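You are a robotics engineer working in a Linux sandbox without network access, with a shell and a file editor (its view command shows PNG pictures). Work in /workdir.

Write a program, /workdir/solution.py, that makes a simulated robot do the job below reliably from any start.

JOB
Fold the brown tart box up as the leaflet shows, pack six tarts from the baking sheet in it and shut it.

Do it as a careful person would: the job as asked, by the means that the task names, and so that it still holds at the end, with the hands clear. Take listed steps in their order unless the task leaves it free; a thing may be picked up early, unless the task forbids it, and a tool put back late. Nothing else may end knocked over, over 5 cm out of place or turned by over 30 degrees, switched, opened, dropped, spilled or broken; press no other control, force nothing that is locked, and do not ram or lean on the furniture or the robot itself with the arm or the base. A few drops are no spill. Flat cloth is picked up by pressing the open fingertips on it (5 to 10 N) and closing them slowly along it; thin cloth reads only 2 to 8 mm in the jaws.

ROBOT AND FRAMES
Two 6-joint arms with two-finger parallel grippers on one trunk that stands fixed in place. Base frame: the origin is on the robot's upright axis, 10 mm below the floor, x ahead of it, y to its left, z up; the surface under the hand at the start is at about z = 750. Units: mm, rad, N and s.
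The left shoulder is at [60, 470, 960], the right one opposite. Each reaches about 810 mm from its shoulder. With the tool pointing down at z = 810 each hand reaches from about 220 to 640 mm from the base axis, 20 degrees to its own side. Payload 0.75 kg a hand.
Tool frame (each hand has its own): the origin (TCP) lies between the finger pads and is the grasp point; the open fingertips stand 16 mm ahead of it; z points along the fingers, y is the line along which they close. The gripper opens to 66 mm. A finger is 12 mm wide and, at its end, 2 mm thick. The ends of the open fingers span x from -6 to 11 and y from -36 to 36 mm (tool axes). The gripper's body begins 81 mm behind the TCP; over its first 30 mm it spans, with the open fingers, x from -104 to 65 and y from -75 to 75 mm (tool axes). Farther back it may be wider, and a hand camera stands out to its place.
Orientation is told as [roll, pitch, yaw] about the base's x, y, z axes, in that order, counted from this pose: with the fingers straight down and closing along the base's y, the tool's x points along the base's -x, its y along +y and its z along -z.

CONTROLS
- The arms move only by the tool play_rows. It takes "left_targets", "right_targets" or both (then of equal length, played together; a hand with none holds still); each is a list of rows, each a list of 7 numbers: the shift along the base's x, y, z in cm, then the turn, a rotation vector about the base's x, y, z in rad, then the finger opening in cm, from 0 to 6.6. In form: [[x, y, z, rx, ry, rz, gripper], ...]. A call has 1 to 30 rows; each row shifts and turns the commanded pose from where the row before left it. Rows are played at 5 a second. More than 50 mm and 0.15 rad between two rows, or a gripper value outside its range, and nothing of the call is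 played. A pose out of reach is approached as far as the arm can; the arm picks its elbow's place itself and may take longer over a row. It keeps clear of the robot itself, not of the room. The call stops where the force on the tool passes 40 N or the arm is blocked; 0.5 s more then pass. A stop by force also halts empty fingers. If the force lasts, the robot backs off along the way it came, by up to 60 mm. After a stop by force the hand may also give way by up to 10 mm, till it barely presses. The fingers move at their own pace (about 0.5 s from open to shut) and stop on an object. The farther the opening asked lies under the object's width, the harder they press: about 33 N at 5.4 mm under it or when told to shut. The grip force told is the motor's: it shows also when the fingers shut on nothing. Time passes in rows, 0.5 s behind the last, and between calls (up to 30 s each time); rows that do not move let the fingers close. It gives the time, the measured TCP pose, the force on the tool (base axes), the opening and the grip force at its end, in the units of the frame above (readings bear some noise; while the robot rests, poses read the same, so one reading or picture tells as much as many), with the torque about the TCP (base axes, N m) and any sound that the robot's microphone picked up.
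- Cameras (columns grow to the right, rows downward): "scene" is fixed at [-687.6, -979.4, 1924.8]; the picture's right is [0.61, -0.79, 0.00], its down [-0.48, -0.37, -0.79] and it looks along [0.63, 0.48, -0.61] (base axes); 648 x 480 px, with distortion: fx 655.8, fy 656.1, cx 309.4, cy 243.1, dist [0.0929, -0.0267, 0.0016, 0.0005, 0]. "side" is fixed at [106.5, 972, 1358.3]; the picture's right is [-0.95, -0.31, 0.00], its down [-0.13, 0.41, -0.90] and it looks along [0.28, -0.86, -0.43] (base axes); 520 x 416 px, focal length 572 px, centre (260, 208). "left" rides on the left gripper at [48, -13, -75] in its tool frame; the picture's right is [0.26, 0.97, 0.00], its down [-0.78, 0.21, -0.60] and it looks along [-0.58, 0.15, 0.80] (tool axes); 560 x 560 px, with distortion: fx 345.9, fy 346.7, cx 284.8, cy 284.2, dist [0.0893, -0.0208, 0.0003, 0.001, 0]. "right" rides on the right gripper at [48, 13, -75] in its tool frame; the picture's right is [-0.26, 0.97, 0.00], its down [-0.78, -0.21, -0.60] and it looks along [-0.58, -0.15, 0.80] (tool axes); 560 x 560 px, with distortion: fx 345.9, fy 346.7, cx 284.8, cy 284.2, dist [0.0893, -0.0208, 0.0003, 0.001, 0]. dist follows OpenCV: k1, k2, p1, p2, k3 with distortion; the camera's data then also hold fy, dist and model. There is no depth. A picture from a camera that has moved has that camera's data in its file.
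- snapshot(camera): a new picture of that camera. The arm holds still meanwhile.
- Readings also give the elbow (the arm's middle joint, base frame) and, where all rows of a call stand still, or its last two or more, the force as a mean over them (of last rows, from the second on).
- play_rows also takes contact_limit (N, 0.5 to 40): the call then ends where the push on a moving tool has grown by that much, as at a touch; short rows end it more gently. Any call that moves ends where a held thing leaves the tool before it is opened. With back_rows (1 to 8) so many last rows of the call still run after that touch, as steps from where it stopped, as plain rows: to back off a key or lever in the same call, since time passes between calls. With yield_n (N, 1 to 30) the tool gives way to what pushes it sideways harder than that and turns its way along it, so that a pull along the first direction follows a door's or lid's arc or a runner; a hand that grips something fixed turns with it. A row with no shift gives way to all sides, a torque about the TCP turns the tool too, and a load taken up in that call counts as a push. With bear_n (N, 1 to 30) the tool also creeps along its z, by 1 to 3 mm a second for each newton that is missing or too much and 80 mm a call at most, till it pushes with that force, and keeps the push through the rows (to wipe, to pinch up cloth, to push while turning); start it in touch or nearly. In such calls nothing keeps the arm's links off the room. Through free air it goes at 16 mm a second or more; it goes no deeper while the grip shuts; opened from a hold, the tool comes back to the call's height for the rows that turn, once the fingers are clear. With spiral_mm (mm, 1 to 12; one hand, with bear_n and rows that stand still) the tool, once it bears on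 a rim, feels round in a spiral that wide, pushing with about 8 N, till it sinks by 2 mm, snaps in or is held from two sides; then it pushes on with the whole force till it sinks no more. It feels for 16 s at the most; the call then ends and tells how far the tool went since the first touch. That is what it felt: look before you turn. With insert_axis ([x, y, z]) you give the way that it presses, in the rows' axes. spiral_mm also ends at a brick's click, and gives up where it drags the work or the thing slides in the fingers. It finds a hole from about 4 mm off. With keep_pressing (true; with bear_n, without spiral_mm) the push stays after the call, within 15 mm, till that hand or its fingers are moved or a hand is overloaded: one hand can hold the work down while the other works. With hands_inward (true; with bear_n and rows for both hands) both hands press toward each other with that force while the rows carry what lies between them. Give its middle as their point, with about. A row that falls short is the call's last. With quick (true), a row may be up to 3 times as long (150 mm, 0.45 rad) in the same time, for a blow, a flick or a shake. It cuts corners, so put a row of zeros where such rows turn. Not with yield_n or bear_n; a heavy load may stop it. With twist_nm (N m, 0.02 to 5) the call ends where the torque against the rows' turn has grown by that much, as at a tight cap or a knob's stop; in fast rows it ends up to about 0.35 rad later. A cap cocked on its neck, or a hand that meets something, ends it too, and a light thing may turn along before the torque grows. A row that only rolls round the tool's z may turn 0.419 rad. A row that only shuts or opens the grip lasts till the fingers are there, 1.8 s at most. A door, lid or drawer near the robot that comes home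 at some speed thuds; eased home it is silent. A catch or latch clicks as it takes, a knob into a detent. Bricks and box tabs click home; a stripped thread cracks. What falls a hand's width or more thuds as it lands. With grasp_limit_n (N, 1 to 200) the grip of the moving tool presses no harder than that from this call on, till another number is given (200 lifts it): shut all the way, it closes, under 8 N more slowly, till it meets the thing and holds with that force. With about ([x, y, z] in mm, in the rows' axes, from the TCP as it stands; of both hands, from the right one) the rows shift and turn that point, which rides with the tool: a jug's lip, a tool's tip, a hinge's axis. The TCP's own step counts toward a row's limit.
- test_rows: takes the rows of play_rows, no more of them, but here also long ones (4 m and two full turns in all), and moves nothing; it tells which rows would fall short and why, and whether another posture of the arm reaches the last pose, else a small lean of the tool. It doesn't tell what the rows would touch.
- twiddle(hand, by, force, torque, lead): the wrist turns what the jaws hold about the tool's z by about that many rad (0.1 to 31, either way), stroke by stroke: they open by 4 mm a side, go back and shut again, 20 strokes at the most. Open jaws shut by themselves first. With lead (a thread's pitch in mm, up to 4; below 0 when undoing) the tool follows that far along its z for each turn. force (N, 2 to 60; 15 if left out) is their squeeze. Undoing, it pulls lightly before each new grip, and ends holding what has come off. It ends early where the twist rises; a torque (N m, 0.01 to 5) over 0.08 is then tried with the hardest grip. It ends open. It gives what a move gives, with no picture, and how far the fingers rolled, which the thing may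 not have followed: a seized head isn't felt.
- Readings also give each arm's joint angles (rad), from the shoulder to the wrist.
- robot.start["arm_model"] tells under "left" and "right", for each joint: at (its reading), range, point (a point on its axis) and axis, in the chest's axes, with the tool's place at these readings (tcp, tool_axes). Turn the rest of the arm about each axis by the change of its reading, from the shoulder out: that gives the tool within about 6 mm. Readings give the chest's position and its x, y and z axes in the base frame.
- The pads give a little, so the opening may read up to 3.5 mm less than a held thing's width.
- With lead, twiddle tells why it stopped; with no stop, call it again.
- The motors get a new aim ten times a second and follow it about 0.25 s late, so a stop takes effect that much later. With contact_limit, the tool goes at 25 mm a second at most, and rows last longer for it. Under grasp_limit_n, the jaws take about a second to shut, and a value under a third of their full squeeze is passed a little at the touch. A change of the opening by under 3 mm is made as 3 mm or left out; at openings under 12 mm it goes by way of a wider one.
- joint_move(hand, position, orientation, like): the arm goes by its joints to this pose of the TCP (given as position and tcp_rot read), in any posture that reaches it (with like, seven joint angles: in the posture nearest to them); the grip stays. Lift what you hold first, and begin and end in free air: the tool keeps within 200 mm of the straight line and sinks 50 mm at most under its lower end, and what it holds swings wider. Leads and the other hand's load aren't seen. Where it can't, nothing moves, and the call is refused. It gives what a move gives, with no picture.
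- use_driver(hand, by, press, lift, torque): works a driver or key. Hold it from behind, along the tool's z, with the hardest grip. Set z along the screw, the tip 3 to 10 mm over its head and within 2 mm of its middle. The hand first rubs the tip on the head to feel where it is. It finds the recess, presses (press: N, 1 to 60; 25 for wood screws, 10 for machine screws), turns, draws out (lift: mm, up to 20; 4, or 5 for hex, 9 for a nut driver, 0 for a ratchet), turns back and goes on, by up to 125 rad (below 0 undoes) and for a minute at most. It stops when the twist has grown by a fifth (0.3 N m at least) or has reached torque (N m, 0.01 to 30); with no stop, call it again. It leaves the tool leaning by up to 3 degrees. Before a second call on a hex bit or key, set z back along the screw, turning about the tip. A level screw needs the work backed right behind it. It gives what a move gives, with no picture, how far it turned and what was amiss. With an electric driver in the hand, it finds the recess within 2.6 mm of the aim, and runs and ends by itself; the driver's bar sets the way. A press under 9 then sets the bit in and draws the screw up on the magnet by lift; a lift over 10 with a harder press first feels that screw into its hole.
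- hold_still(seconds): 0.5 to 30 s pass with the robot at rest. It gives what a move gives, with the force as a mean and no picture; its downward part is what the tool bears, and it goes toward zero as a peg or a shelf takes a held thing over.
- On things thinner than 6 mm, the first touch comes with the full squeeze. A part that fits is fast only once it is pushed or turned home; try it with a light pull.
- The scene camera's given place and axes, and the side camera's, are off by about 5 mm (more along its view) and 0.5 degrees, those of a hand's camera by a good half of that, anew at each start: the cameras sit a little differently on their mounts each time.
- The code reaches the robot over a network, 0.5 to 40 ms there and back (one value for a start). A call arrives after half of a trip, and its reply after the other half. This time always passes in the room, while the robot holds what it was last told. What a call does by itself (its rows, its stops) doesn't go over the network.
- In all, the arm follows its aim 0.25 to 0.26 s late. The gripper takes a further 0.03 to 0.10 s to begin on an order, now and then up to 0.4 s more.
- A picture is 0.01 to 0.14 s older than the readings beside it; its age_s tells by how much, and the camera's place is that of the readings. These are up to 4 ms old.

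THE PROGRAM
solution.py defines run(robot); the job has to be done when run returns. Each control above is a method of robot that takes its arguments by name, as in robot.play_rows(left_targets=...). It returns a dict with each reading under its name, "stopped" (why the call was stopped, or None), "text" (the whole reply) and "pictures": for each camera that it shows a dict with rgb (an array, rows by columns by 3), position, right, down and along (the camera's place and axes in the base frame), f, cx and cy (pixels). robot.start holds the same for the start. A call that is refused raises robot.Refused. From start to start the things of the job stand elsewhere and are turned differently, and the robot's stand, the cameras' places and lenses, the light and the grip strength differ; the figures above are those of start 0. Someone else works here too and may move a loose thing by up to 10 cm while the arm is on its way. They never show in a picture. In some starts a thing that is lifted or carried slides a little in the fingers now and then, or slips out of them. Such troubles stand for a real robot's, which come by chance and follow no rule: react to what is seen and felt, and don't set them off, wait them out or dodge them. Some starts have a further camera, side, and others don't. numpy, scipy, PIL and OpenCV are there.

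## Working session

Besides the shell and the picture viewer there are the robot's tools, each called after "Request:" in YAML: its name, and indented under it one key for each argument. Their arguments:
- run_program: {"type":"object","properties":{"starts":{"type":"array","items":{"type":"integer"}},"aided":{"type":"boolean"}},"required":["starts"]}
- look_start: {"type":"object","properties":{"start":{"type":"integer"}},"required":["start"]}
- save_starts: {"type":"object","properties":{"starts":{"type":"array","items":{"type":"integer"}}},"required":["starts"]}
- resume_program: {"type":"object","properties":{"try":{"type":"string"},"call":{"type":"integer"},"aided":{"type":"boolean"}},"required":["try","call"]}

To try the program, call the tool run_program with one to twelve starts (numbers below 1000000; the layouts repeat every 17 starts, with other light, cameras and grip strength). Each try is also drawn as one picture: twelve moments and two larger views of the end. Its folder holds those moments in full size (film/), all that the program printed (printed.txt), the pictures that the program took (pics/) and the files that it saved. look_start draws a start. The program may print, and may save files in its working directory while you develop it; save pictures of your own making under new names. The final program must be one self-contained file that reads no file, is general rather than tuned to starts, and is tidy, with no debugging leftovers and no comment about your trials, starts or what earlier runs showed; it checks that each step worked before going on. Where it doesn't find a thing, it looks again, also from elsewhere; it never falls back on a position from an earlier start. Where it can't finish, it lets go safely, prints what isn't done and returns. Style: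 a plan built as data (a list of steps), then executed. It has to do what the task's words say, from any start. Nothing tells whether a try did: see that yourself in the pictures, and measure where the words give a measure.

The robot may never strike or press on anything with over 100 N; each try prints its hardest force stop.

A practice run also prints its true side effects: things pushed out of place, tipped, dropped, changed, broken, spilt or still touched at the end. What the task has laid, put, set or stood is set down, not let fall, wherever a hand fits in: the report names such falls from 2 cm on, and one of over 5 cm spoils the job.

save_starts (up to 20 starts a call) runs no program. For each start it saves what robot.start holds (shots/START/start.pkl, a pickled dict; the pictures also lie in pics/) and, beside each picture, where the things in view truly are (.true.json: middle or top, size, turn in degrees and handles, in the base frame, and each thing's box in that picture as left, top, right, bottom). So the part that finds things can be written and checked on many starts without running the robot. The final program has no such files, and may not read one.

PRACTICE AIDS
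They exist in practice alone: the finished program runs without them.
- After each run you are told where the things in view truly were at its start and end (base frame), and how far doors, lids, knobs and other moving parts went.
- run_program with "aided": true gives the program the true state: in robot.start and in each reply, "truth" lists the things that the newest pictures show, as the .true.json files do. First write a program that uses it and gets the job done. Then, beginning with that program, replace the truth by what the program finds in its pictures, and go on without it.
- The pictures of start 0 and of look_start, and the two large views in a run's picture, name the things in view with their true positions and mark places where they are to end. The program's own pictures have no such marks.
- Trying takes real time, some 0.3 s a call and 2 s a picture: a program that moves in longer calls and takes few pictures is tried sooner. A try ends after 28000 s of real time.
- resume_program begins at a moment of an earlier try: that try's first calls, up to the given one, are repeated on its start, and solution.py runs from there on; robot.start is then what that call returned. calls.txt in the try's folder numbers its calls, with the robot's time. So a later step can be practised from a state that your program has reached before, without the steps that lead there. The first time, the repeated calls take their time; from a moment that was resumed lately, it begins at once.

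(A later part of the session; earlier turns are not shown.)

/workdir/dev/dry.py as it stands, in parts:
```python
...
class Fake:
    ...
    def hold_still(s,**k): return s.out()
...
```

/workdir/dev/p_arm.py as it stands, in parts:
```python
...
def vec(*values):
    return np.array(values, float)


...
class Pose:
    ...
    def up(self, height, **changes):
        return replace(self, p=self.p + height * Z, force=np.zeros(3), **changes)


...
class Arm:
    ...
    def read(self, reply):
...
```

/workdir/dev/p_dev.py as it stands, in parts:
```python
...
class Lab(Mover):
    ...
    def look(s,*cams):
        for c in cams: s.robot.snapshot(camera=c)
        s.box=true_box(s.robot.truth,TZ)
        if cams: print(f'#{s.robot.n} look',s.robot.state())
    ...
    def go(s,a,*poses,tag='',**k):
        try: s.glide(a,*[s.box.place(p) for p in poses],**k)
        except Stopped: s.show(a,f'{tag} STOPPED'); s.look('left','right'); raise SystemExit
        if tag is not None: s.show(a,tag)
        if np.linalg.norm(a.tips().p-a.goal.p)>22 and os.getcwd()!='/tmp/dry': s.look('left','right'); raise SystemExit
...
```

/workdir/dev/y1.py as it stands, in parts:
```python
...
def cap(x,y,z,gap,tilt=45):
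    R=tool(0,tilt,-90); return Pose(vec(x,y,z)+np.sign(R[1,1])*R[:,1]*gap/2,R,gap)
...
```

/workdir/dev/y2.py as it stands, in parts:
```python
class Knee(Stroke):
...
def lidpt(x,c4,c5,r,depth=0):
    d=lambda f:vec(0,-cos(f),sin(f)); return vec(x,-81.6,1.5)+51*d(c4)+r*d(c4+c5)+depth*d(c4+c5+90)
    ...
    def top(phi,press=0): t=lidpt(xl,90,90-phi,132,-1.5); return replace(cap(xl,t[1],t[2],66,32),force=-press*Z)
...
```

```bash
cd /workdir && cat dev/p_box.py dev/p_fold.py dev/p_dev.py; cat dev/mk2.sh dev/last.sh
```

```text
# ---------------------------------------------------------------- the box

CARD = 3.0


@dataclass
class Panel:
    """A face of the flat blank: the face it hangs on, a point of that crease, the way out from it, its outline."""
    parent: str
    crease: tuple
    outward: float
    outline: list

    @property
    def length(self):
        return max((np.array(self.outline) - self.crease) @ heading(self.outward)[:2])


def mirrored(points):
    return [(-x, y) for x, y in reversed(points)]


def blank():
    """The faces in the box's frame: x toward the far side, y toward the front, origin under the floor's middle."""
    def both(half):
        return half + mirrored(half)

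    panels = {
        "floor": Panel("", (0, 0), 0, both([(106.4, -81.6), (106.4, 81.6)])),
        "front wall": Panel("floor", (0, 81.6), 90, both([(108, 81.6), (108, 132.7)])),
        "wall top": Panel("front wall", (0, 132.7), 90, both([(104.2, 132.7), (103.8, 139.4)])),
        "inner wall": Panel("wall top", (0, 139.4), 90, both([(103.8, 139.4), (101.1, 186.8)])),
        "back wall": Panel("floor", (0, -81.6), -90, both([(106.5, -132.6), (106.5, -81.6)])),
        "lid": Panel("back wall", (0, -132.6), -90, both([(102.2, -285.6), (102.2, -132.6)])),
        "flap": Panel("lid", (0, -285.6), -90, both([(85.6, -328), (97.3, -285.6)])),
    }
    for name, sign in (("far", 1), ("near", -1)):
        def place(points):
            return points if sign > 0 else mirrored(points)

        ear = [(109.5, 78.2), (155.6, 78.2), (155.6, 116.5), (145.8, 136.1), (109.5, 136.1)]
        wing = [(102.2, -278.8), (145, -262), (145, -186), (136, -168.3), (125.2, -152.3), (112.9, -141.4), (102.2, -138.4)]
        side = [(106.4, -78.2), (157.6, -78.2), (157.6, 78.2), (106.4, 78.2)]
        panels[name + " side"] = Panel("floor", (106.4 * sign, 0), 90 - 90 * sign, place(side))
        panels[name + " front ear"] = Panel(name + " side", (106.4 * sign, 78.2), 90, place(ear))
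        panels[name + " back ear"] = Panel(name + " side", (106.4 * sign, -78.2), -90,
                                           place([(x, -y) for x, y in reversed(ear)]))
        panels[name + " wing"] = Panel("lid", (102.2 * sign, -224), 90 - 90 * sign, place(wing))
    return panels


PANELS = blank()


@dataclass
class Box:
    """Where the box is, and how far each crease is folded, in degrees."""
    origin: np.ndarray
    yaw: float
    angles: dict = field(default_factory=lambda: dict.fromkeys(PANELS, 0.0))

    def place(self, pose):
        """The pose, given in the box's frame, in the base frame."""
        R = turn(Z, self.yaw)
        return replace(pose, p=self.origin + R @ pose.p, R=R @ pose.R, force=R @ pose.force)

    def local(self, point):
        return (point - self.origin) @ turn(Z, self.yaw)

    def frames(self):
        """For each face, the rotation and shift that take its flat coordinates to the base frame."""
        frames = {"floor": (turn(Z, self.yaw), self.origin)}
        for name, panel in PANELS.items():
            if panel.parent:
                R, t = frames[panel.parent]
                fold, pivot = turn(heading(panel.outward - 90), self.angles[name]), vec(*panel.crease, CARD / 2)
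                frames[name] = (R @ fold, t + R @ (pivot - fold @ pivot))
        return frames


TOE_IN, START_TILT, MOST_TILT, SLIDING = 5.5, -3.0, 45.0, 60.0


class Stroke:
    """One finger bears on the card inside a crease; the other takes the face's edge up and over as the hand leans in."""

    def __init__(self, crease, outward, length, yaw, start, inside, lean=0.0):
        self.crease, self.outward, self.length, self.yaw = vec(*crease, 0), outward, length, yaw
        self.start, self.inside, self.lean = start, inside, lean

    def edge(self, angle, tilt):
        """The face's outer edge from the bearing fingertip: across the jaws, and up along the fingers."""
        out = self.inside + self.length * cos(angle) + CARD / 2 * sin(angle)
        high = self.length * sin(angle) - CARD / 2 * (1 + cos(angle)) - 2 * sin(max(tilt, 0))
        return out * cos(tilt) + high * sin(tilt), high * cos(tilt) - out * sin(tilt)

    def gap(self, angle, tilt):
        if angle < 90 + tilt - TOE_IN:
            across, along = self.edge(angle, tilt)
            return across - along * sin(TOE_IN)
        high = CARD / 2 + 2 * sin(max(tilt, 0))
        return (CARD / 2 + self.inside * sin(angle) + high * cos(angle)) / sin(angle - tilt)

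    def pose(self, tilt, gap, press=0.0, squeeze=0.0):
        R, out = tool(self.yaw, tilt, self.outward), heading(self.outward)
        sign = np.sign(R[:, 1] @ out)
        tip = self.crease - self.inside * out + (CARD - 0.3 + 2 * sin(max(tilt, 0))) * Z
        tip, R = tip - 6 * abs(sin(self.lean)) * R[:, 2], R @ turn(Y, -self.lean)
        leaning = tilt > START_TILT
        return Pose(tip + sign * R[:, 1] * gap / 2, R, gap - squeeze, -press * (Z + 0.15 * leaning * out),
                    -sign * gap / 2 * leaning)

    def lifting(self):
        """Pairs of fold angle and tilt at which the edge stays put on the pad."""
        held, pairs = self.edge(self.start, START_TILT)[1], [(self.start, START_TILT)]
        tilts = np.arange(START_TILT, 90, 0.25)
        while pairs[-1][0] - pairs[-1][1] < SLIDING:
            angle = pairs[-1][0] + 6
            tilt = min(tilts, key=lambda t: abs(self.edge(angle, t)[1] - held))
            if tilt > MOST_TILT:
                break
            pairs.append((angle, tilt))
        return pairs

    def closing(self, goal):
        """The pairs that follow once the edge can slide on the pad; at last the fingertip pushes the face."""
        first, leaning = self.lifting()[-1]
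        pairs, radius = [], self.length - 19
        for angle in np.linspace(first, goal, int((goal - first) / 6) + 2)[1:] if first - leaning >= SLIDING else []:
            upright = max(angle, 90)
            tilt = np.degrees(np.arctan2(radius * sin(upright) - CARD / 2 * (1 + cos(upright)) + 2,
                                         self.inside + radius * cos(upright)))
            share = min(1, (angle - first) / min(30, goal - first))
            tilt = leaning + share * (min(tilt, MOST_TILT) - leaning)
            across, along = self.edge(angle, tilt)
            if across + along * sin(TOE_IN) < 2:
                break
            pairs.append((angle, tilt))
        return pairs


# ---------------------------------------------------------------- DEV ONLY
import os, pickle, time
np.set_printoptions(precision=2, suppress=True, linewidth=200)
class Logger:
    def __init__(s,robot):
        s._r=robot; s.start=robot.start; s.Refused=robot.Refused; s._f=open('log.pkl','wb'); s.n=0; s.truth={}; s._put('start',{},robot.start)
    def _put(s,name,kw,o):
        for t in o.get('truth',[]): s.truth[short(t['name'])]=t
        for l in o['text'].split('\n') if name not in ('start','snapshot') else []:
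            if not l.startswith(('left_','right_','clock','chest','right joints','left joints','stops so')): print(f'#{s.n} TEXT',l[:150])
        e={k:v for k,v in o.items() if k!='pictures'}
        e['pictures']={c:{**p,'rgb':cv2.imencode('.png',p['rgb'])[1]} for c,p in o.get('pictures',{}).items()}
        pickle.dump((name,kw,e),s._f); s._f.flush()
    def __getattr__(s,name):
        def f(**kw):
            s.n+=1
            o=getattr(s._r,name)(**kw); s._put(name,kw,o); return o
        return f
    def state(s):
        if 'floor' not in s.truth: return ''
        b=s.truth['floor']; now={k:round(t['now']) for k,t in s.truth.items() if 'now' in t}; now['box']=(*b['centre'],round((b['yaw'])%360-180),b['tilt']); old=s.__dict__.get('old',{}); s.old=now
        return ' '.join(f"{ {'front wall':'c1','wall top':'c2','inner wall':'c3','back wall':'c4'}.get(k) or (''.join(w[0] for w in k.split()).upper() if ' ' in k else k)}={v}" for k,v in now.items() if old.get(k,0)!=v).replace('FW=','FW=')
def short(n):
    if not n.startswith('brown'): return n
    return n[15:].replace('left','far').replace('right','near').replace('lid ','') or 'floor'
_dbg=open('dbg.txt','w') if os.path.exists('printed.txt') else None
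if _dbg:
    def print(*a): _dbg.write(' '.join(map(str,a))+'\n'); _dbg.flush()
def true_box(T,z):
    b=T['floor']; box=Box(vec(*b['centre'][:2],z),b['yaw']%360-180)
    for k in PANELS: box.angles[k]=T.get(k,{}).get('now',0.0)
    return box
class Lab(Mover):
    def __init__(s,robot):
        super().__init__(Logger(robot)); s.L,s.R=s.arms['left'],s.arms['right']
        for a in s.arms.values(): c=np.array(CAL[KEY][a.name]); a.offsets,a.shift=c[:6],c[6:9]; s.anchor(a)
        s.look()
    def look(s,*cams):
        for c in cams: s.robot.snapshot(camera=c)
        s.box=true_box(s.robot.truth,TZ)
        if cams: print(f'#{s.robot.n} look',s.robot.state())
    def warm(s,a):
        for p,y,t in (((380,-250,200),0,10),((450,-380,140),30,25),((330,-180,230),-20,0),((360,-300,180),10,15)):
            s.swing(a,Pose(vec(p[0],p[1]*a.side,TZ+p[2]),tool(y*a.side,t,90*a.side),66))
    def go(s,a,*poses,tag='',**k):
        try: s.glide(a,*[s.box.place(p) for p in poses],**k)
        except Stopped: s.show(a,f'{tag} STOPPED'); s.look('left','right'); raise SystemExit
        if tag is not None: s.show(a,tag)
        if np.linalg.norm(a.tips().p-a.goal.p)>22 and os.getcwd()!='/tmp/dry': s.look('left','right'); raise SystemExit
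    def fly(s,a,pose,q=None):
        if not a.anchored: s.anchor(a)
        s.swing(a,s.box.place(pose),q)
    def show(s,a,tag=''):
        t=a.tips(); R=turn(Z,s.box.yaw)
        print(f"#{s.robot.n} {a.name[0]} {tag}",s.box.local(t.p).round(1),'e',((t.p-a.goal.p)@R).round(1),'F',(a.force@R).round(),f'g {a.gap}/{a.goal.gap:.0f} {a.grip}',s.robot.state())
cd /workdir/dev; cat p_arm.py p_box.py cal.py p_dev.py p_fold.py "$@" > ../solution.py
cd /workdir; date; cat $(ls -d runs/* | tail -1)/dbg.txt | tr -s ' ' | sed 's/\.0,/,/g; s/\.0\]/]/g; s/\. / /g; s/\.\]/]/g; s/\[ /[/g'
```

```bash
cd /workdir && cat dev/y1.py; echo ------; cat dev/y2.py
```

```text
KEY=398; TZ=739.0
def stroke(m,c,out,L,yaw,start,goal,inside=26,lean=0,press=None,over=0,stay=False):
    a=m.R; first=start<12; press=press or 20; reach=L*cos(start)+1.5*sin(start)+5; tuck=min(L*sin(start)*.148+3.5,L*sin(start)*.5); reach-=tuck
    d=min(16 if first else 99,inside,65.5-reach); k=Stroke(c,out,L,yaw,start,d,lean); G=d+reach
    p=k.pose(START_TILT,G); w=replace(p,p=p.p+(tuck+over-(66-G)/2*stay)*heading(out),gap=66 if stay else G); m.fly(a,w.up(75)); m.go(a,w.up(max(7,L*sin(start)*.5)),speed=10,tag=None)
    m.go(a,p.up(2),p,replace(p,force=-6*Z),speed=3,tag=f'down {d:.0f}')
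    def at(t,share,gap): q=k.pose(t,g,press); return replace(q,lever=q.lever*share,gap=gap)
    if start<45:
        k.inside-=2; k.crease=k.crease-heading(out)*1; g=k.gap(start,START_TILT); C=k.lifting()
        m.go(a,k.pose(START_TILT,g,6),k.pose(START_TILT,g,6),at(-2.9,.3,g),speed=4,tag=None,grasp_limit_n=9)
        sl=9 if first else 6
        m.go(a,at(-2.8,.5,g-sl),at(-2.6,.7,g-sl),at(-2.3,.9,g-sl),at(-1.5,1,g-sl),at(0,1,g-sl),*[k.pose(t,k.gap(f,t),press-t/12,sl*np.clip((SLIDING-f+t)/25,0,1)) for f,t in C[1:]],speed=15,tag=str(np.round(C[-1])),grasp_limit_n=9 if first else 7)
        C2=k.closing(goal); C+=C2
    else:
        C=k.lifting()[1:]+k.closing(goal); C2=C; m.go(a,k.pose(-2.9,G,press),speed=4,tag=None)
    if C2: m.go(a,*[k.pose(t,k.gap(f,t),press) for f,t in C2],speed=7,tag=str(np.round(C[-1])),grasp_limit_n=200)
    f,t=C[-1]
    if stay: return k,t
    m.robot.hold_still(seconds=3)
    back=[k.pose(u,k.gap(h,u),8) for h,u in C[::-2] if 110<h<f-5] if f>145 else [k.pose(t,min(66,k.gap(f,t)+12),8)]; t=max(t,30)
    m.go(a,*back,k.pose(t*.5,66,5),k.pose(t*.4,66).up(10),k.pose(0,66).up(75),speed=12,tag='free',grasp_limit_n=200); m.look()
    return f
def inner(m,n=1):
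    for i in range(n):
        m.fly(m.R,Pose(vec(-20,120,120),tool(0),66)); m.look('right'); A=m.box.angles; t=A['wall top']+A['inner wall']; print('-- inner',t)
        stroke(m,vec(-20,132.7),90,54.1,0,t*.94,80)
def fold(m,name,along,yaw,goal,inside=26,lean=0):
    P=PANELS[name]; c=vec(*P.crease)+along*heading(P.outward+90)[:2]
    m.fly(m.R,Pose(vec(*c,150),tool(yaw),66)); m.look('right')
    for i in range(6):
        print('--',name,m.box.angles[name])
        if stroke(m,c,P.outward,P.length,yaw,m.box.angles[name],goal,inside,lean)>goal-3: break
def hold(m,name,along,rho,yaw,gap=30,angle=None):
    P=PANELS[name]; f=m.box.angles[name] if angle is None else angle
    return Pose(vec(*P.crease,1.5)+along*heading(P.outward+90)+rho*(cos(f)*heading(P.outward)+sin(f)*Z),tool(yaw,f-90,P.outward),gap)
def carry(m,name,x,y,yaw):
    a=m.R; p=hold(m,name,0,22,90,45,91); m.fly(a,p.up(60)); m.go(a,replace(p,p=p.p-35*p.R[:,2]),p,speed=8,tag='at'); m.grip(a,0,20); p=replace(p,gap=0)
    m.box=Box(vec(x,y,TZ),yaw,m.box.angles); m.go(a,p,speed=10,tag='moved'); m.grip(a,45); p=replace(p,gap=45); m.go(a,replace(p,p=p.p-60*p.R[:,2]),speed=15,tag='off'); m.look()

def ear(m,name,A=(20,-39),end=152,lean=0,press=19,flip=False):
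    a=m.R; sx=1 if 'far' in name else -1; sy=1 if 'front' in name else -1; H=vec(*PANELS[name].crease,0); ea,eb=-sx*X,sy*Y
    Lr=turn(Y,sx*lean); tipA=H+A[0]*ea+A[1]*eb+3*Z; A=vec(*A)
    def pose(d,gap,press=0):
        v=sin(d)*ea+cos(d)*eb; o=np.degrees(np.arctan2(v[1],v[0])); R=Lr@tool(o+sg*90,6+lean*max(0,-sin(d)),o); s=np.sign(R[:,1]@v)
        return Pose(tipA+s*R[:,1]*gap/2,R,gap,-press*Z,-s*gap/2)
    v=sin(-18)*ea+cos(-18)*eb; mid=np.degrees(np.arctan2(v[1],v[0])); w=m.box.place(Pose(H,np.eye(3),0)).p-a.shoulder; az=np.degrees(np.arctan2(w[1],w[0]))
    sg=max((1,-1),key=lambda s:cos(mid+s*90+m.box.yaw-az))
    path=[(-65,66),(-18,66),(0,58),(14,44),(30,30),(46,18),(end-90,6)]
    p=pose(*path[0]); m.fly(a,p.up(130)); m.look('right'); m.go(a,p.up(60),p.up(6),speed=10,tag=None); m.go(a,p,pose(*path[0],press),speed=3,tag='down')
    fine=lambda P:[pose(*(np.array(P[i])*(1-u)+np.array(P[i+1])*u),press) for i in range(len(P)-1) for u in (.34,.67,1)]
    m.go(a,*fine(path),speed=9,tag='end'); m.robot.hold_still(seconds=3)
    q=pose(0,58); m.go(a,pose(46,20,press),pose(30,33,press),pose(14,47,press),pose(0,58,5),q.up(6),q.up(130),speed=14,tag='free'); m.look('right')
def chain(c1,c2,c3):
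    d=lambda f:vec(0,cos(f),sin(f)); p2=vec(0,81.6,1.5)+51.1*d(c1); p3=p2+6.7*d(c1+c2); return p2,p3,p3+47.4*d(c1+c2+c3),d
def press_floor(m,a,x,y,yaw,tilt,toward,press=20):
    p=Pose(vec(x,y,3+6*sin(tilt)),tool(yaw,tilt,toward),8); m.fly(a,p.up(90)); m.go(a,p.up(6),speed=12,tag=None); m.go(a,p,replace(p,force=-press*Z),speed=4,tag='hold'); return p
def spatula(x,c,s,tilt,gap=66,yaw=0):
    _,_,E,d=chain(*c); f=sum(c); R=turn(Z,25*np.clip((c[0]-35)/45,0,1))@tool(yaw,tilt,-90); sg=np.sign(R[1,1]); tip=E+1.5*d(f-90)-s*d(max(f,90-tilt-5.5))+x*X
    return Pose(tip-sg*R[:,1]*gap/2,R,gap)

def straddle(x,c,s,gap,tilt=0,yaw=0):
    _,_,E,d=chain(*c); f=sum(c); R=tool(yaw,tilt,90); sg=np.sign(R[1,1]); tip=E+1.5*d(f-90)-s*d(f)+x*X
    if gap is None: gap=83.1-tip[1]-(52-tip[2])*.096+1
    return Pose(tip+sg*R[:,1]*gap/2,R,gap)

def fold2(m,goal,inside):
    m.fly(m.R,Pose(vec(0,110,150),tool(0),66)); m.look('right')
    for i in range(7):
        A=m.box.angles; t=A['wall top']+A['inner wall']*.88; print('-- c2',t)
        if stroke(m,vec(0,132.7),90,54.1,0,t,goal,inside)>goal-3: break

def fold3(m,goal):
    m.fly(m.R,Pose(vec(0,110,150),tool(0),66)); m.look('right')
    for i in range(7):
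        A=m.box.angles; t=A['wall top']*1.14+A['inner wall']; print('-- c3',t)
        if stroke(m,vec(0,139.4),90,47.4,0,t,goal if t>55 else min(goal,140),2 if t<20 else 26 if t<55 else 54,press=20)>goal-3: break
def vee(x,c1,rho,gap,tilt=45,lean=0):
    d=lambda f:vec(0,cos(f),sin(f)); E=vec(x,81.6,1.5)+59.3*d(c1)+1.5*d(c1-90); R=tool(0,tilt,-90); sg=np.sign(R[1,1])
    tip=E-(59.3-rho)*d(max(c1,90-tilt-5.5))
    return Pose(tip-sg*R[:,1]*gap/2,R@turn(Y,-lean),gap)
def straddle(x,c,r,gap=None,yaw=0,lean=10):
    _,p3,_,d=chain(*c); f=sum(c); R=tool(yaw); tip=p3+1.5*d(f-90)+r*d(f)+x*X
    if gap is None: gap=83.1-tip[1]
    return Pose(tip+Y*gap/2,R@turn(Y,lean),gap)

def cap(x,y,z,gap,tilt=45):
    R=tool(0,tilt,-90); return Pose(vec(x,y,z)+np.sign(R[1,1])*R[:,1]*gap/2,R,gap)
def hood(x,c,r,gap,off=0):
    _,p3,_,d=chain(*c); f=sum(c); t=p3+(1.5+off)*d(f-90)+r*d(f); return cap(x,t[1],t[2],gap)
------
class Knee(Stroke):
    c3=72
    def knee(s,angle): return max(0,angle-s.c3,s.start*s.share)
    def edge(s,angle,tilt):
        k=s.knee(angle)
        out=s.inside+6.7*cos(k)+s.length*cos(angle)+1.5*sin(angle); high=6.7*sin(k)+s.length*sin(angle)-1.5*(1+cos(angle))-2*sin(max(tilt,0))
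        return out*cos(tilt)+high*sin(tilt),high*cos(tilt)-out*sin(tilt)
    def gap(s,angle,tilt):
        if angle<90+tilt-TOE_IN:
            a,b=s.edge(angle,tilt); return a-b*sin(TOE_IN)
        k=s.knee(angle); high=1.5+2*sin(max(tilt,0))-6.7*sin(k)
        return (1.5+(s.inside+6.7*cos(k))*sin(angle)+high*cos(angle))/sin(angle-tilt)
def draw(m,c3max,known,goal,inside,x=0):
    a=m.R; A=m.box.angles; start=A['wall top']+A['inner wall']; k=Knee(vec(x,132.7),90,47.4,0,start,0); k.c3=c3max; k.share=A["wall top"]/max(start,1)
    out,high=k.edge(start,0); tuck=high*.148+3.5; reach=max(out+5-tuck,9); k.inside=min(inside,65.5-reach); G=k.inside+reach
    p=k.pose(START_TILT,G); w=replace(p,p=p.p+tuck*Y); m.fly(a,w.up(75)); m.go(a,w.up(high*.5),speed=10,tag=None)
    m.go(a,p.up(2),p,replace(p,force=-6*Z),k.pose(-2.9,G,20),speed=3,tag=f'down {k.inside:.0f}')
    C=k.lifting(); f0,t0=C[-1]; f1=max(f0+1,known); t1=max(t0,min(f1-84.5,24))
    C+=[(f,np.interp(f,(f0,f1,goal),(t0,t1,47))) for f in np.linspace(f0,goal,int((goal-f0)/6)+2)[1:]]
    for i in range(0,len(C),4): m.go(a,*[k.pose(t,k.gap(f,t),20) for f,t in C[i:i+4]],speed=7,tag=str(np.round(C[:i+4][-1])),grasp_limit_n=200)
    f,t=C[-1]; m.robot.hold_still(seconds=3)
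    back=[k.pose(u,k.gap(h,u),8) for h,u in C[::-2] if 110<h<f-5] if f>145 else [k.pose(t,min(66,k.gap(f,t)+12),8)]; t=max(t,30)
    m.go(a,*back,k.pose(t*.5,66,5),k.pose(t*.4,66).up(10),k.pose(0,66).up(75),speed=12,tag='free',grasp_limit_n=200); m.look()
def straddle(x,c,r,gap=None,yaw=0,lean=10,tilt=0):
    _,p3,_,d=chain(*c); f=sum(c); R=tool(yaw,tilt,90); tip=p3+1.5*d(f-90)+r*d(f)+x*X
    if gap is None: gap=83.1-tip[1]
    return Pose(tip+R[:,1]*np.sign(R[1,1])*gap/2,R@turn(Y,lean),gap)
def upright(m,L):
    a,b=m.L,m.R
    m.fly(m.R,Pose(vec(0,60,150),tool(0),66)); m.look('right'); x=-78
    m.fly(a,cap(x-20,200,190,60))
    k,t=stroke(m,vec(12,81.6),90,L,0,m.box.angles['front wall'],88,26,press=20,stay=True); m.look('left')
    m.go(a,cap(x,56,115,60),cap(x,56,75,60),speed=12,tag='over')
    for z in (58,48): m.go(a,cap(x,56,z,48),speed=4,tag='cap')
    m.glide(b,replace(b.goal,force=-5*Z)); g=b.goal; s=np.sign(g.R[1,1]); g=replace(g,p=g.p+s*g.R[:,1]*(66-g.gap)/2,gap=66,lever=-s*33); m.glide(b,g,g.up(3),replace(g.up(3),p=g.p+3*Z-70*g.R[:,2]),replace(g.up(3),p=g.p+70*Z-90*g.R[:,2]),speed=10); m.show(b,'off'); x=66; m.look()
    q=straddle(x,(84,85,28),26,50); m.fly(b,q.up(70)); m.look('right','left')
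    m.go(b,q.up(5),straddle(x,(84,88,38),26,32),speed=6,tag='on')
    g=a.goal; m.glide(a,replace(g,p=g.p+vec(0,0,15),gap=66),replace(g,p=g.p+vec(-25,60,40),gap=66),replace(g,p=g.p+vec(-50,160,90),gap=66),speed=12); m.show(a,'away')
def lidpt(x,c4,c5,r,depth=0):
    d=lambda f:vec(0,-cos(f),sin(f)); return vec(x,-81.6,1.5)+51*d(c4)+r*d(c4+c5)+depth*d(c4+c5+90)
def raise_back(m):
    a,b=m.L,m.R
    h=Pose(vec(-50,78.5,18),tool(0),40); m.fly(a,h.up(90)); m.go(a,h,speed=10,tag=None); m.grip(a,0); m.show(a,'holds')
    for sx in (1,-1): flatten(m,sx)
    def w(f,gap): return Pose(lidpt(102.2,f,0,85,20),tool(90,np.interp(f,(0,60),(-15,15)),-90),gap)
    m.fly(b,w(0,36).up(90)); m.look('right'); m.go(b,w(0,36),speed=10,tag='at'); m.grip(b,0,15)
    for F in ((5,10,20),(30,40),(50,60)): m.go(b,*[w(f,0) for f in F],speed=8,tag=str(F[-1]))
    m.robot.hold_still(seconds=3); m.go(b,*[w(f,0) for f in (50,40,32)],speed=8,tag='back'); m.grip(b,36); p=w(32,36)
    m.go(b,replace(p,p=p.p-70*p.R[:,2]),speed=12,tag='off'); m.glide(b,b.goal.up(70),speed=20)
    m.grip(a,40); m.go(a,h.up(90),speed=15); m.look('left')
def pusher(x,c4,c5,r=125,tilt=30):
    d=lambda f:vec(0,-cos(f),sin(f)); f=c4+c5
    tip=lidpt(x,c4,c5,153,-1.5)-(153-r)*d(max(f,111-tilt))
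    return Pose(tip+2.5*d(max(f,81)-90)*(1 if f<150 else .6),tool(0,tilt,90),0)

def flatten(m,sx):
    b=m.R
    def P(f,extra=0):
        d=vec(-sx*sin(f),-cos(f),0); n=vec(sx*cos(f),-sin(f),0)
        return Pose(vec(106.4*sx,-78.2+4.5,34)+28*d+(1.5+extra+11*abs(n[0])+9*abs(n[1]))*n,tool(0,16,90),0)
    m.fly(b,P(80,8).up(130,gap=66)); m.look('right'); m.go(b,P(80,8).up(40),P(80,8),*[P(f) for f in np.arange(80,171,10)],speed=8,tag='ear'); m.robot.hold_still(seconds=3)
    m.go(b,*[P(f) for f in np.arange(160,89,-20)],P(85,4),P(85,4).up(90),speed=14,tag='free')
def raise_back(m):
    a,b=m.L,m.R
    h=Pose(vec(-50,78.5,18),tool(0),40); m.fly(a,h.up(90)); m.go(a,h,speed=10,tag=None); m.grip(a,0); m.show(a,'holds')
    for sx in (1,-1): flatten(m,sx)
    def w(f,gap): return Pose(lidpt(102.2,f,0,70,22),tool(90,f-40,-90),gap)
    p=w(0,40); q=replace(p,p=p.p-60*p.R[:,2]); m.fly(b,q.up(40)); m.look('right'); m.go(b,q,p,speed=10,tag='at'); m.grip(b,0,12)
    for F in ((10,20,30,40),(50,60,70)): m.go(b,*[w(f,0) for f in F],speed=8,tag=str(F[-1]))
    m.robot.hold_still(seconds=3); m.go(b,*[w(f,0) for f in (60,50,36)],speed=8,tag='back'); m.grip(b,36); p=w(36,36)
    m.go(b,replace(p,p=p.p-70*p.R[:,2]),speed=12,tag='off'); m.glide(b,b.goal.up(50),speed=20); m.look('right','scene')
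    m.grip(a,40); m.go(a,h.up(70),speed=15); m.look('left')
def tucker(x,phi,flap,r=126,d=28,off=0,press=0):
    A=lidpt(x,90,90-phi,r,-1.5); e=lambda f:vec(0,cos(f),sin(f)); B=lidpt(x,90,90-phi,153)+d*e(phi-flap)+(1.5+off)*e(phi-flap+90)
    v=B-A; return Pose((A+B)/2,tool(0,np.degrees(np.arctan2(-v[2],v[1])),-90),np.linalg.norm(v))
def shut(m,again=False):
    a,b=m.L,m.R
    s=Pose(vec(-45,76,56),tool(0,45,-90),0); m.fly(a,s.up(40)); m.go(a,s.up(3),replace(s,force=-12*Z),tag='horn')
    x=55; p=pusher(x,*((45,48,14) if again else (22,0))); q=replace(p,p=p.p-25*Y); m.fly(b,q.up(130)); m.go(b,q,p,speed=10,tag='behind')
    for C in (((35,0),(45,0),(55,0),(65,3)),((78,5),(88,8),(89,20),(89,32)),((89,42),(90,52),(90,59))) if not again else (((60,48,14),(75,48,14),(91,50,14)),((91,56,30),(91,59,70),(90,60,115))): m.go(b,*[pusher(x,*c) for c in C],speed=8,tag=str(C[-1]))
    m.go(a,replace(s,p=s.p+vec(0,8,6)),replace(s,p=s.p+vec(0,90,40),gap=66),speed=12,tag='away')
    m.go(b,pusher(x,90,69,110),speed=6,tag='low'); m.look('left'); f=m.box.angles['flap']; xl=-50
    t=tucker(xl,21,f,off=6); m.go(a,replace(t,p=t.p+vec(0,80,40)),t.up(25),t,speed=10,tag='over'); m.go(a,tucker(xl,20,f+5),tag='on')
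    k=Pose(vec(xl,-85,14),tool(0,35,90),0); m.glide(b,b.goal.up(20)); m.go(b,replace(k,p=vec(40,-100,100)),replace(k,p=k.p-12*Y),k,speed=10,tag='back')
    m.go(a,tucker(xl,21,75),tucker(xl,22,90),tucker(xl,22,103),tucker(xl,20,116),speed=4,tag='tucked'); m.look('left')
    m.go(a,tucker(xl,11,116,d=24),speed=4,tag='in'); m.look('left')
    def top(phi,press=0): t=lidpt(xl,90,90-phi,132,-1.5); return replace(cap(xl,t[1],t[2],66,32),force=-press*Z)
    m.go(a,top(11),top(5),top(0),speed=4,tag='shut'); m.go(a,top(-1,3),speed=4,tag='press'); m.robot.hold_still(seconds=3)
    m.go(b,replace(k,p=k.p-15*Y),replace(k,p=k.p+vec(0,-60,120),gap=66),speed=12,tag='off')
    m.go(a,top(0).up(8),replace(top(0),p=top(0).p+vec(0,60,100)),speed=8,tag='off'); m.look('left','right'); m.robot.hold_still(seconds=30); m.look('left','right','scene')
```

```bash
cd /workdir/dev && for f in x7 x8 x13 x14 x15 x16 x17 x18; do echo "--- $f"; cat $f.py; done; echo; cat dry.py; cat cam.py; cat cal.py | cut -c1-1200
```

```text
--- x7
def run(robot):
    m=Lab(robot); m.warm(m.R)
    m.fly(m.R,Pose(vec(0,0,150),tool(90),66)); m.look('right')
    carry(m,'far side',410,-215,0)
    fold(m,'near side',0,90,174,57)
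    fold(m,'far side',0,90,174,57)
    m.fly(m.R,Pose(vec(0,0,150),tool(90),66)); m.look('right','scene')
--- x8
def run(robot):
    m=Lab(robot); m.warm(m.R)
    for n in ('far front ear','near front ear','far back ear','near back ear'): print('--',n); ear(m,n)
    m.fly(m.R,Pose(vec(0,0,150),tool(90),66)); m.look('right')
    carry(m,'far side',385,-235,0)
    fold3(m,174)
    m.fly(m.R,Pose(vec(0,60,150),tool(0),66)); m.look('right')
    for i in range(2): stroke(m,vec(0,81.6),90,59.3,0,m.box.angles['front wall'],80,26,press=20,over=max(0,48*cos(m.box.angles['front wall']+m.box.angles['inner wall'])))
    m.fly(m.R,Pose(vec(0,0,150),tool(90),66)); m.look('right')
--- x13
def run(robot):
    global KEY,TZ
    KEY=int([t for t in robot.start['truth'] if t['name']=='brown tart box'][0]['centre'][0]); TZ={398:739,447:731,403:745,359:740}[KEY]
    m=Lab(robot); m.warm(m.R)
    fold(m,'far wing',0,90,140)
--- x14
def run(robot):
    m=Lab(robot); m.warm(m.R)
    m.fly(m.R,Pose(vec(0,110,150),tool(0),66)); m.look('right')
    for i in range(2):
        A=m.box.angles; stroke(m,vec(0,132.7),90,54.1,0,A['wall top']+A['inner wall']*.88,80,8)
    for i in range(2):
        A=m.box.angles; stroke(m,vec(0,139.4),90,47.4,0,A['wall top']*1.14+A['inner wall'],70,3)
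    draw(m,72,80,134,20)
    draw(m,85,128,178,46)
    m.fly(m.R,Pose(vec(0,60,150),tool(0),66)); m.look('right')
--- x15
def run(robot):
    m=Lab(robot); m.warm(m.R); m.warm(m.L); a,b=m.L,m.R
    m.fly(m.R,Pose(vec(0,60,150),tool(0),66)); m.look('right')
    def L(): return 52.6+6.7*cos(m.box.angles['wall top'])
    def over(): A=m.box.angles; return max(0,48*cos(A['front wall']+A['wall top']+A['inner wall']))
    for i in range(2): stroke(m,vec(0,81.6),90,L(),0,m.box.angles['front wall'],80,26,over=over())
    m.fly(m.R,Pose(vec(0,0,150),tool(90),66)); m.look('right')
    carry(m,'near side',390,-220,0)
    m.fly(m.R,Pose(vec(0,0,150),tool(90),66)); m.look('right')
    carry(m,'far side',385,-185,0)
    m.fly(m.R,Pose(vec(0,60,150),tool(0),66)); m.look('right'); x=-78
    m.fly(a,cap(x-20,200,190,60))
    k,t=stroke(m,vec(12,81.6),90,L(),0,m.box.angles['front wall'],88,24,press=20,stay=True); m.look('left')
    m.go(a,cap(x,56,115,60),cap(x,56,75,60),speed=12,tag='over')
    for z in (58,48): m.go(a,cap(x,56,z,48),speed=4,tag='cap')
    m.look('left','right')
    g=b.goal; s=np.sign(g.R[1,1]); g=replace(g,p=g.p+s*g.R[:,1]*(66-g.gap)/2,gap=66,lever=-s*33); m.glide(b,g,g.up(3),replace(g.up(3),p=g.p+3*Z-70*g.R[:,2]),replace(g.up(3),p=g.p+70*Z-90*g.R[:,2]),speed=10); m.show(b,'off'); x=66; m.look()
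    q=straddle(x,(84,85,28),26,50); m.fly(b,q.up(70)); m.look('right','left')
    m.go(b,q.up(5),straddle(x,(84,88,38),26,32),speed=6,tag='on')
    g=a.goal; m.glide(a,replace(g,p=g.p+vec(0,0,15),gap=66),replace(g,p=g.p+vec(-25,60,40),gap=66),replace(g,p=g.p+vec(-50,160,90),gap=66),speed=12); m.show(a,'away')
    for C,r in (((88,90,45),28),((90,90,55),30),((90,90,68),32),((90,90,80),34),((90,90,90),36)):
        m.go(b,straddle(x,C,r),speed=4,tag=str(C))
        if b.force[2]>25: break
    else:
        for i in range(2):
            m.grip(b,0); m.robot.hold_still(seconds=2); m.show(b,'pinch'); m.glide(b,b.goal.up(0,gap=18)); m.show(b,'ease')
    m.look('left','right'); m.glide(b,b.goal.up(20)); m.grip(b,50); m.show(b,'open'); m.glide(b,b.goal.up(100),speed=15)
    m.look('left','right','scene')
--- x16
def run(robot):
    m=Lab(robot); m.warm(m.R); m.warm(m.L); a,b=m.L,m.R; x=60
    upright(m,54)
    def S(C,r,t,extra=0):
        p=straddle(x,C,r,tilt=t); return straddle(x,C,r,p.gap+max(0,sin(t-5.5))*(50-p.p[2])+extra,tilt=t)
    for C,r,t in (((88,90,45),30,4),((90,92,55),37,10),((90,95,63),42,12),((90,88,76),42,12),((90,80,91),42,11),((90,70,110),42,9)):
        m.go(b,S(C,r,t),speed=4,tag=str(C))
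        if b.force[2]>25: break
    else:
        for i in range(2):
            m.grip(b,0); m.robot.hold_still(seconds=2); m.show(b,'pinch'); m.glide(b,b.goal.up(0,gap=b.gap+7)); m.show(b,'ease')
    m.look('left','right'); m.glide(b,b.goal.up(25)); m.grip(b,50); m.show(b,'open'); m.glide(b,b.goal.up(100),speed=15)
    m.look('left','right','scene')
--- x17
def run(robot):
    m=Lab(robot); m.warm(m.R); m.warm(m.L); a,b=m.L,m.R
    m.fly(m.R,Pose(vec(0,0,150),tool(90),66)); m.look('right')
    carry(m,'near side',390,-60,0)
    fold(m,'far wing',0,90,168,48); fold(m,'near wing',0,90,168,48)
    m.fly(m.R,Pose(vec(0,-150,170),tool(0),66)); m.look('right')
    raise_back(m); shut(m)
--- x18
def run(robot):
    m=Lab(robot); m.warm(m.R); m.warm(m.L); a,b=m.L,m.R
    m.look('scene'); shut(m,True)

"""dry run of solution.py on an ideal robot with the truth of a saved start: catches reach errors and near hands"""
import sys,pickle,os,runpy,numpy as np
sys.path.insert(0,'/workdir/dev')
from cam import truth
from scipy.spatial.transform import Rotation as Rot
from scipy.spatial import cKDTree
R0=np.diag([-1.,1,-1])
def box(x,y,z,d=10):
    g=[np.linspace(a,b,int(abs(b-a)/d)+2) for a,b in (x,y,z)]; return np.stack(np.meshgrid(*g),-1).reshape(-1,3)
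BODY=np.r_[box((-30,30),(-75,75),(-135,-81)),box((-106,-30),(-22,22),(-135,-88)),box((30,65),(-25,25),(-95,-68)),box((-30,30),(-32,32),(-230,-135))]
def TR(n):
    if len(sys.argv)<3: return truth(n)
    from cam import readlog
    T={}
    for _,_,o in readlog(sys.argv[2])[:int(sys.argv[3])+1 if len(sys.argv)>3 else None]:
        for t in o.get('truth',[]): T[t['name']]=t
    if 'BOX' in os.environ: b=T['brown tart box']; x,y,w=map(float,os.environ['BOX'].split(',')); b['centre']=[x,y,742]; b['yaw']=180+w
    return list(T.values())
class Fake:
    class Refused(Exception): pass
    def __init__(s,n):
        s.start=pickle.load(open(f'/workdir/shots/{n}/start.pkl','rb')); s.start["truth"]=TR(n); s.n=0; s.t=0; s.slab=s.sing=1e9
        s.p={h:[np.array(s.start[h+'_position']),Rot.from_euler('xyz',s.start[h+'_tcp_rot']).as_matrix()@R0,66] for h in ('left','right')}
        s.q={h:np.array(s.start[h+'_joint angles'])[[0,1,3,4,5,6]] for h in s.p}
    def out(s):
        o=dict(s.start); o['text']=''; o['stopped']=None; s.n+=1; o['clock']=s.t
        for h,(p,R,g) in s.p.items():
            o[h+'_position']=list(p); o[h+'_tcp_rot']=list(Rot.from_matrix(R@R0).as_euler('xyz')); o[h+'_finger_gap']=g; o[h+'_joint angles']=list(np.insert(s.q[h],2,0))
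        return o
    def step(s):
        P=[]
        for h,(p,R,g) in s.p.items():
            s.q[h]=M['Arm'](h).joints(p,R,s.q[h]); P.append(p+BODY@R.T); s.slab=min(s.slab,np.maximum(P[-1][:,0]-165,P[-1][:,2]-842).min()); s.sing=min(s.sing,abs(s.q[h][4]))
        d,i=cKDTree(P[0]).query(P[1]); s.where=(BODY[i[d.argmin()]],BODY[d.argmin()]); return d.min()
    def play_rows(s,**k):
        d=s.slab=s.sing=1e9
        for i in range(len(k.get('left_targets') or k['right_targets'])):
            for h in s.p:
                if h+'_targets' in k:
                    r=np.array(k[h+'_targets'][i]); a=s.p[h]; a[0]=a[0]+10*r[:3]; a[1]=Rot.from_rotvec(r[3:6]).as_matrix()@a[1]; a[2]=10*r[6]
                    assert 0<=r[6]<=6.6,r
            d=min(d,s.step()); s.t+=.2
        s.t+=.5
        if d<25: print('call',s.n+1,'hands',round(d),'mm apart',s.where)
        if s.slab<0 or s.sing<.15: print('call',s.n+1,'slab',round(s.slab),'pitch',round(s.sing,2))
        return s.out()
    def joint_move(s,hand,position,orientation,**k):
        s.p[hand][:2]=np.array(position),Rot.from_euler('xyz',orientation).as_matrix()@R0; s.step(); return s.out()
    def snapshot(s,**k): return s.out()
    def hold_still(s,**k): return s.out()
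os.makedirs('/tmp/dry',exist_ok=True); os.chdir('/tmp/dry'); open('printed.txt','w')
M=runpy.run_path('/workdir/solution.py'); f=Fake(int(sys.argv[1])); M['run'](f); print('ok',f.n,'calls',round(f.t),'s')
import numpy as np, cv2, json, pickle, glob
from PIL import Image
def load(f):
    c=json.load(open(f[:-4]+'.json')); c['rgb']=np.array(Image.open(f).convert('RGB')); return c
def proj(c,P):
    R=np.array([c['right'],c['down'],c['along']]); q=(np.asarray(P,float)-c['position'])@R.T
    z=np.maximum(q[...,2],1e-3); x=q[...,0]/z; y=q[...,1]/z
    k1,k2,p1,p2,k3=c.get('dist',[0]*5); r2=np.minimum(x*x+y*y,2.0); k=1+k1*r2+k2*r2**2+k3*r2**3
    return np.stack([c['f']*(x*k+2*p1*x*y+p2*(r2+2*x*x))+c['cx'],c.get('fy',c['f'])*(y*k+p1*(r2+2*y*y)+2*p2*x*y)+c['cy']],-1)
def truth(s):
    th={}
    for f in glob.glob(f'/workdir/shots/{s}/pics/*.true.json'):
        for t in json.load(open(f))['things']: th[(t['name'],tuple(t.get('centre',t.get('top'))))]=t
    return list(th.values())
def readlog(d):
    out=[]
    with open(f'/workdir/runs/{d}/log.pkl','rb') as f:
        while True:
            try: out.append(pickle.load(f))
            except Exception: break
    return out
def pic(p):
    return {**p,'rgb':cv2.imdecode(p['rgb'],1)}
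CAL={398: {'right': [0.01545, 7e-05, 0.00109, -0.05494, 0.00222, 0.03811, 0.58235, 2.98069, -1.46312, 2.47022, 2.38654, 3.05762, -0.00172, -0.00195, 0.00015], 'left': [0.00604, 0.00418, 0.00535, -0.0331, 0.01274, 0.04279, 3.66307, -4.2314, 2.07322, -4.61108, 0.65168, 7.1904, -0.00436, 0.00029, -0.00034]}, 447: {'right': [-0.01704, -0.00526, 0.00026, 0.05697, -0.01232, 0.02248, -2.70216, -2.01744, -2.87468, 0.41987, -2.22163, -2.95212, -0.00468, -0.00507, 0.00051], 'left': [0.0089, 9e-05, -0.00389, -0.02643, -0.00481, -0.00716, -2.27824, -3.58117, -2.62942, 2.16923, 1.56446, -1.64223, 0.00956, -0.00075, -0.00021]}, 403: {'right': [0.00558, -0.00534, 0.00597, -0.01263, -0.0193, -0.01352, -1.98106, -0.02047, -1.85966, -3.75788, -0.72771, 0.97207, 7e-05, -0.00228, -0.00015], 'left': [0.0062, 0.00565, -0.00023, -0.03626, -0.01485, -0.0103, -4.12324, -4.61491, 1.55107, 3.26568, 1.14027, -3.80936, -0.0059, 0.00163, -0.00016]}, 359: {'right': [0.00377, -0.00827, 0.00898, -0.00972, -0.01276, -0.03745, -0.72735, 0.39247, -1.52212, 0.88596, 1.01819, -3.90694, -0.00011, -0.00093, -0.00045], 'left': [0.01518, 0.01399, -0.00733, -0.06625, -0.01707, -0.02318, -6.7256, -5.99615, 1.17954, -1.15396,
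```

```bash
cd /workdir && sh dev/last.sh; tail -5 runs/054_start5/calls.txt; nproc; free -g
```

```text
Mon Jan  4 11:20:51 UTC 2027
#11 look lid=48 flap=55 c2=89 NFE=90 c1=89 c3=91 FW=90 NW=96 NS=90 NBE=89 c4=49 FBE=90 box=(384, -25, 742, -5, 0)
#13 l horn [-47 76.4 55.1] e [-2 0.4 -0.9] F [-0 -1 16] g 0.0/0 24.5 c2=90 c3=89 FS=90
#15 r behind [55.4 -120.8 52.9] e [0.4 0.1 1.1] F [-6 -5 3] g 0.0/0 26.0 c2=93 c3=86
#16 r (91, 50, 14) [57.8 -74.6 65.6] e [2.8 -2.3 1.2] F [-7 -8 2] g 0.0/0 26.0 lid=53 c2=94 c1=90 c4=85
#17 r (90, 60, 115) [55.7 15.6 114.7] e [0.7 -0.9 2.1] F [-8 -8 0] g 0.0/0 25.7 lid=63 c3=85
#18 l away [-45 165.9 96.2] e [-0 -0.1 0.2] F [7 -4 -6] g 65.9/66 0.0 lid=65 box=(385, -21, 742, -5, 0)
#19 r low [55.6 21.8 100 ] e [0.6 1.7 5.2] F [-6 -7 3] g 0.0/0 25.8 lid=71
#20 look 
#21 l over [-49.8 60.7 100.5] e [0.2 -1.4 2.1] F [1 -1 4] g 52.9/53 0.1 lid=74
#22 l on [-50.8 59.1 92.9] e [-0.8 -1.3 0.5] F [8 -9 -2] g 50.0/49 0.3 lid=75 box=(384, -21, 742, -5, 0)
#24 r back [-50.4 -86.2 14.6] e [-0.4 -1.2 0.6] F [-4 -5 4] g 0.0/0 25.9 c4=86
#25 l tucked [-46.9 52.1 86 ] e [3.1 3.6 -1 ] F [2 1 3] g 31.7/32 0.9 lid=76 flap=96 box=(385, -22, 742, -5, 0)
#26 look 
#27 l in [-46 56.1 67.7] e [4 3.3 -0.4] F [1 2 4] g 28.1/30 1.3 lid=84 flap=98 NW=95 c4=87 box=(385, -23, 742, -5, 0)
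#28 look 
#29 l shut [-49 59.9 69.3] e [1 -18.5 32.7] F [-8 3 30] g 62.8/66 0.0 lid=83 c2=95 c1=89 c3=84 box=(383, -11, 753, -6, 8)
#31 look flap=99
577 1283.2 s play_rows
578 1283.2 s snapshot
579 1286.4 s play_rows
580 1286.4 s snapshot
581 1286.4 s snapshot
2
               total        used        free      shared  buff/cache   available
Mem:               3           0           3           0           0           3
Swap:              0           0           0
```

```bash
cd /workdir && python3 - <<'E'
s=open('dev/y2.py').read()
old=s[s.index("    def top(phi,press=0)"):]
new='''    def top(phi,gap,tilt,press=0): t=lidpt(xl,90,90-phi,126,-1.5); return replace(cap(xl,t[1],t[2],gap,tilt),force=-press*Z)
    m.go(a,top(10,34,25),top(10,38,8),top(8,50,2),speed=4,tag='roll'); m.go(a,top(4,60,2),top(0,60,2),speed=4,tag='shut'); m.go(a,top(-1,60,2,3),speed=4,tag='press'); m.robot.hold_still(seconds=3)
    m.go(b,replace(k,p=k.p-15*Y),replace(k,p=k.p+vec(0,-60,120),gap=66),speed=12,tag='off')
    t=top(0,60,2); m.go(a,t.up(8),replace(t,p=t.p+vec(0,60,100)),speed=8,tag='off'); m.look('left','right'); m.robot.hold_still(seconds=30); m.look('left','right','scene')
'''
open('dev/y2.py','w').write(s.replace(old,new))
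E
sh dev/mk2.sh y1.py y2.py x18.py; BOX=384,-25,-5 python3 dev/dry.py 5 054_start5 11
```

```text
call 21 hands 12 mm apart (array([-106. ,  -22. , -106.8]), array([  4.29,  75.  , -81.  ]))
call 22 hands 19 mm apart (array([-30., -75., -81.]), array([ 65.,  25., -77.]))
call 23 hands 21 mm apart (array([-30., -75., -81.]), array([ 65.,  25., -68.]))
ok 40 calls 75 s
```

Request:
resume_program:
  try: "052_start5"
  call: 550
  aided: true

```text
start 5: the program ran to its end; ended at 1331 s after 40 calls; force stops 0; side effects: none; picture: runs/055_start5/film.png
truly, at the start (base frame, mm): brown tart box middle [398.0, -130.0, 742.0], turned -178.0 degrees; tart middle [463.0, 313.0, 754.0], turned 78.0 degrees; brown tart box inside top [398.0, -132.0, 743.0], turned -178.0 degrees; tart middle [568.0, 272.0, 754.0], turned 41.0 degrees; tart middle [594.0, 202.0, 754.0], turned -33.0 degrees; tart middle [543.0, 341.0, 754.0], turned 115.0 degrees; tart middle [515.0, 173.0, 754.0], turned -70.0 degrees; tart middle [489.0, 243.0, 754.0], turned 4.0 degrees; brown tart box front wall middle [395.0, -23.0, 742.0], turned to -0.0 degrees (shut 90.0, open 0.0); brown tart box wall top middle [394.0, 6.0, 742.0], turned to -0.0 degrees (shut 90.0, open 0.0); brown tart box inner wall middle [393.0, 34.0, 742.0], turned to -0.0 degrees (shut 90.0, open 0.0); brown tart box right front ear middle [263.0, -27.0, 742.0], turned to -0.0 degrees (shut 90.0, open 0.0); brown tart box right side middle [266.0, -134.0, 742.0], turned to 0.0 degrees (shut 90.0, open 0.0); baking sheet middle [529.0, 257.0, 745.0], turned 20.0 degrees; brown tart box left front ear middle [527.0, -19.0, 742.0], turned to -0.0 degrees (shut 90.0, open 0.0); brown tart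 box left side middle [530.0, -126.0, 742.0], turned to 0.0 degrees (shut 90.0, open 0.0)
truly, at the end (base frame, mm): brown tart box middle [383.0, -6.0, 742.0], turned 174.0 degrees; tart middle [463.0, 313.0, 754.0], turned 78.0 degrees; brown tart box inside top [383.0, -8.0, 743.0], turned 174.0 degrees; tart middle [568.0, 272.0, 754.0], turned 41.0 degrees; tart middle [594.0, 202.0, 754.0], turned -33.0 degrees; tart middle [543.0, 341.0, 754.0], turned 115.0 degrees; tart middle [515.0, 173.0, 754.0], turned -70.0 degrees; tart middle [489.0, 243.0, 754.0], turned 4.0 degrees; brown tart box wall top middle [390.0, 72.0, 793.0], turned to 91.8 degrees (shut 90.0, open 0.0); brown tart box right back ear middle [298.0, -77.0, 767.0], turned to 89.5 degrees (shut 90.0, open 0.0); brown tart box back wall middle [375.0, -89.0, 767.0], turned to 87.7 degrees (shut 90.0, open 0.0); brown tart box front wall middle [391.0, 75.0, 767.0], turned to 89.4 degrees (shut 90.0, open 0.0); brown tart box inner wall middle [390.0, 68.0, 767.0], turned to 87.4 degrees (shut 90.0, open 0.0); brown tart box lid flap middle [390.0, 64.0, 766.0], turned to 85.5 degrees (shut 90.0, open 0.0); brown tart box lid middle [382.0, -13.0, 790.0], turned to 94.3 degrees (shut 90.0, open 0.0); brown tart box left back ear middle [453.0, -92.0, 767.0], turned to 89.5 degrees (shut 90.0, open 0.0)
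truly, parts that move: brown tart box front wall turns from 90 (shut) to 0 (open) degrees: -0 at the start, -0 to 89.4 on the way, 89.4 at the end; brown tart box wall top turns from 90 (shut) to 0 (open) degrees: -0 at the start, -0 to 91.8 on the way, 91.8 at the end; brown tart box inner wall turns from 90 (shut) to 0 (open) degrees: -0 at the start, -0 to 90.6 on the way, 87.4 at the end; brown tart box right front ear turns from 90 (shut) to 0 (open) degrees: -0 at the start, -0 to 89.6 on the way, 89.6 at the end; brown tart box right side turns from 90 (shut) to 0 (open) degrees: 0 at the start, 0 to 89.8 on the way, 89.8 at the end; brown tart box left front ear turns from 90 (shut) to 0 (open) degrees: -0 at the start, -0 to -0 on the way, -0 at the end; brown tart box left side turns from 90 (shut) to 0 (open) degrees: 0 at the start, 0 to 89.7 on the way, 89.7 at the end; brown tart box lid turns from 90 (shut) to 0 (open) degrees: 48.3 at the start, 48.3 to 94.3 on the way, 94.3 at the end
```

```bash
cd /workdir && sh dev/last.sh | tail -14
```

```text
#21 l over [-48.4 61.8 99.6] e [1.6 -0.2 1.3] F [0 -1 3] g 52.9/53 0.1 lid=74 box=(384, -13, 742, -4, 0)
#22 l on [-49.4 59.2 93.7] e [0.6 -1.2 1.3] F [6 -9 -1] g 50.0/49 0.1 lid=75 box=(384, -12, 742, -4, 0)
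#24 r back [-49.9 -85.2 14.4] e [0.1 -0.2 0.4] F [-3 -6 4] g 0.0/0 26.1 c4=86
#25 l tucked [-45.4 51.4 87 ] e [4.6 2.9 0.1] F [1 2 5] g 31.5/32 0.6 lid=76 flap=100 box=(385, -12, 742, -4, 0)
#26 look 
#27 l in [-46.5 55.1 67.5] e [3.5 2.3 -0.5] F [2 2 4] g 29.4/30 0.3 lid=83 NW=95 c4=87 box=(385, -13, 742, -4, 0)
#28 look 
#29 l roll [-49 67.3 72.3] e [1 -0.7 1.7] F [-6 7 3] g 50.0/50 0.1 lid=85 flap=92 box=(383, -9, 742, -5, 0)
#30 l shut [-49 73.7 55.1] e [1 -0.6 2.2] F [1 -2 4] g 60.5/60 0.0 lid=92 flap=88 c4=88 box=(383, -7, 742, -5, 0)
#31 l press [-49.3 75.7 49.1] e [0.7 1.3 -1.7] F [-0 1 3] g 60.5/60 0.6 lid=94 flap=86 NBE=90
#33 r off [-51 -146.2 132.3] e [-1 -1.2 -1.7] F [3 4 -5] g 65.9/66 0.1 
#34 l off [-48.7 134.7 153.4] e [1.3 0.3 0.4] F [7 -7 -1] g 60.5/60 0.0 c3=87 box=(383, -6, 742, -6, 0)
#36 look 
#40 look 
```

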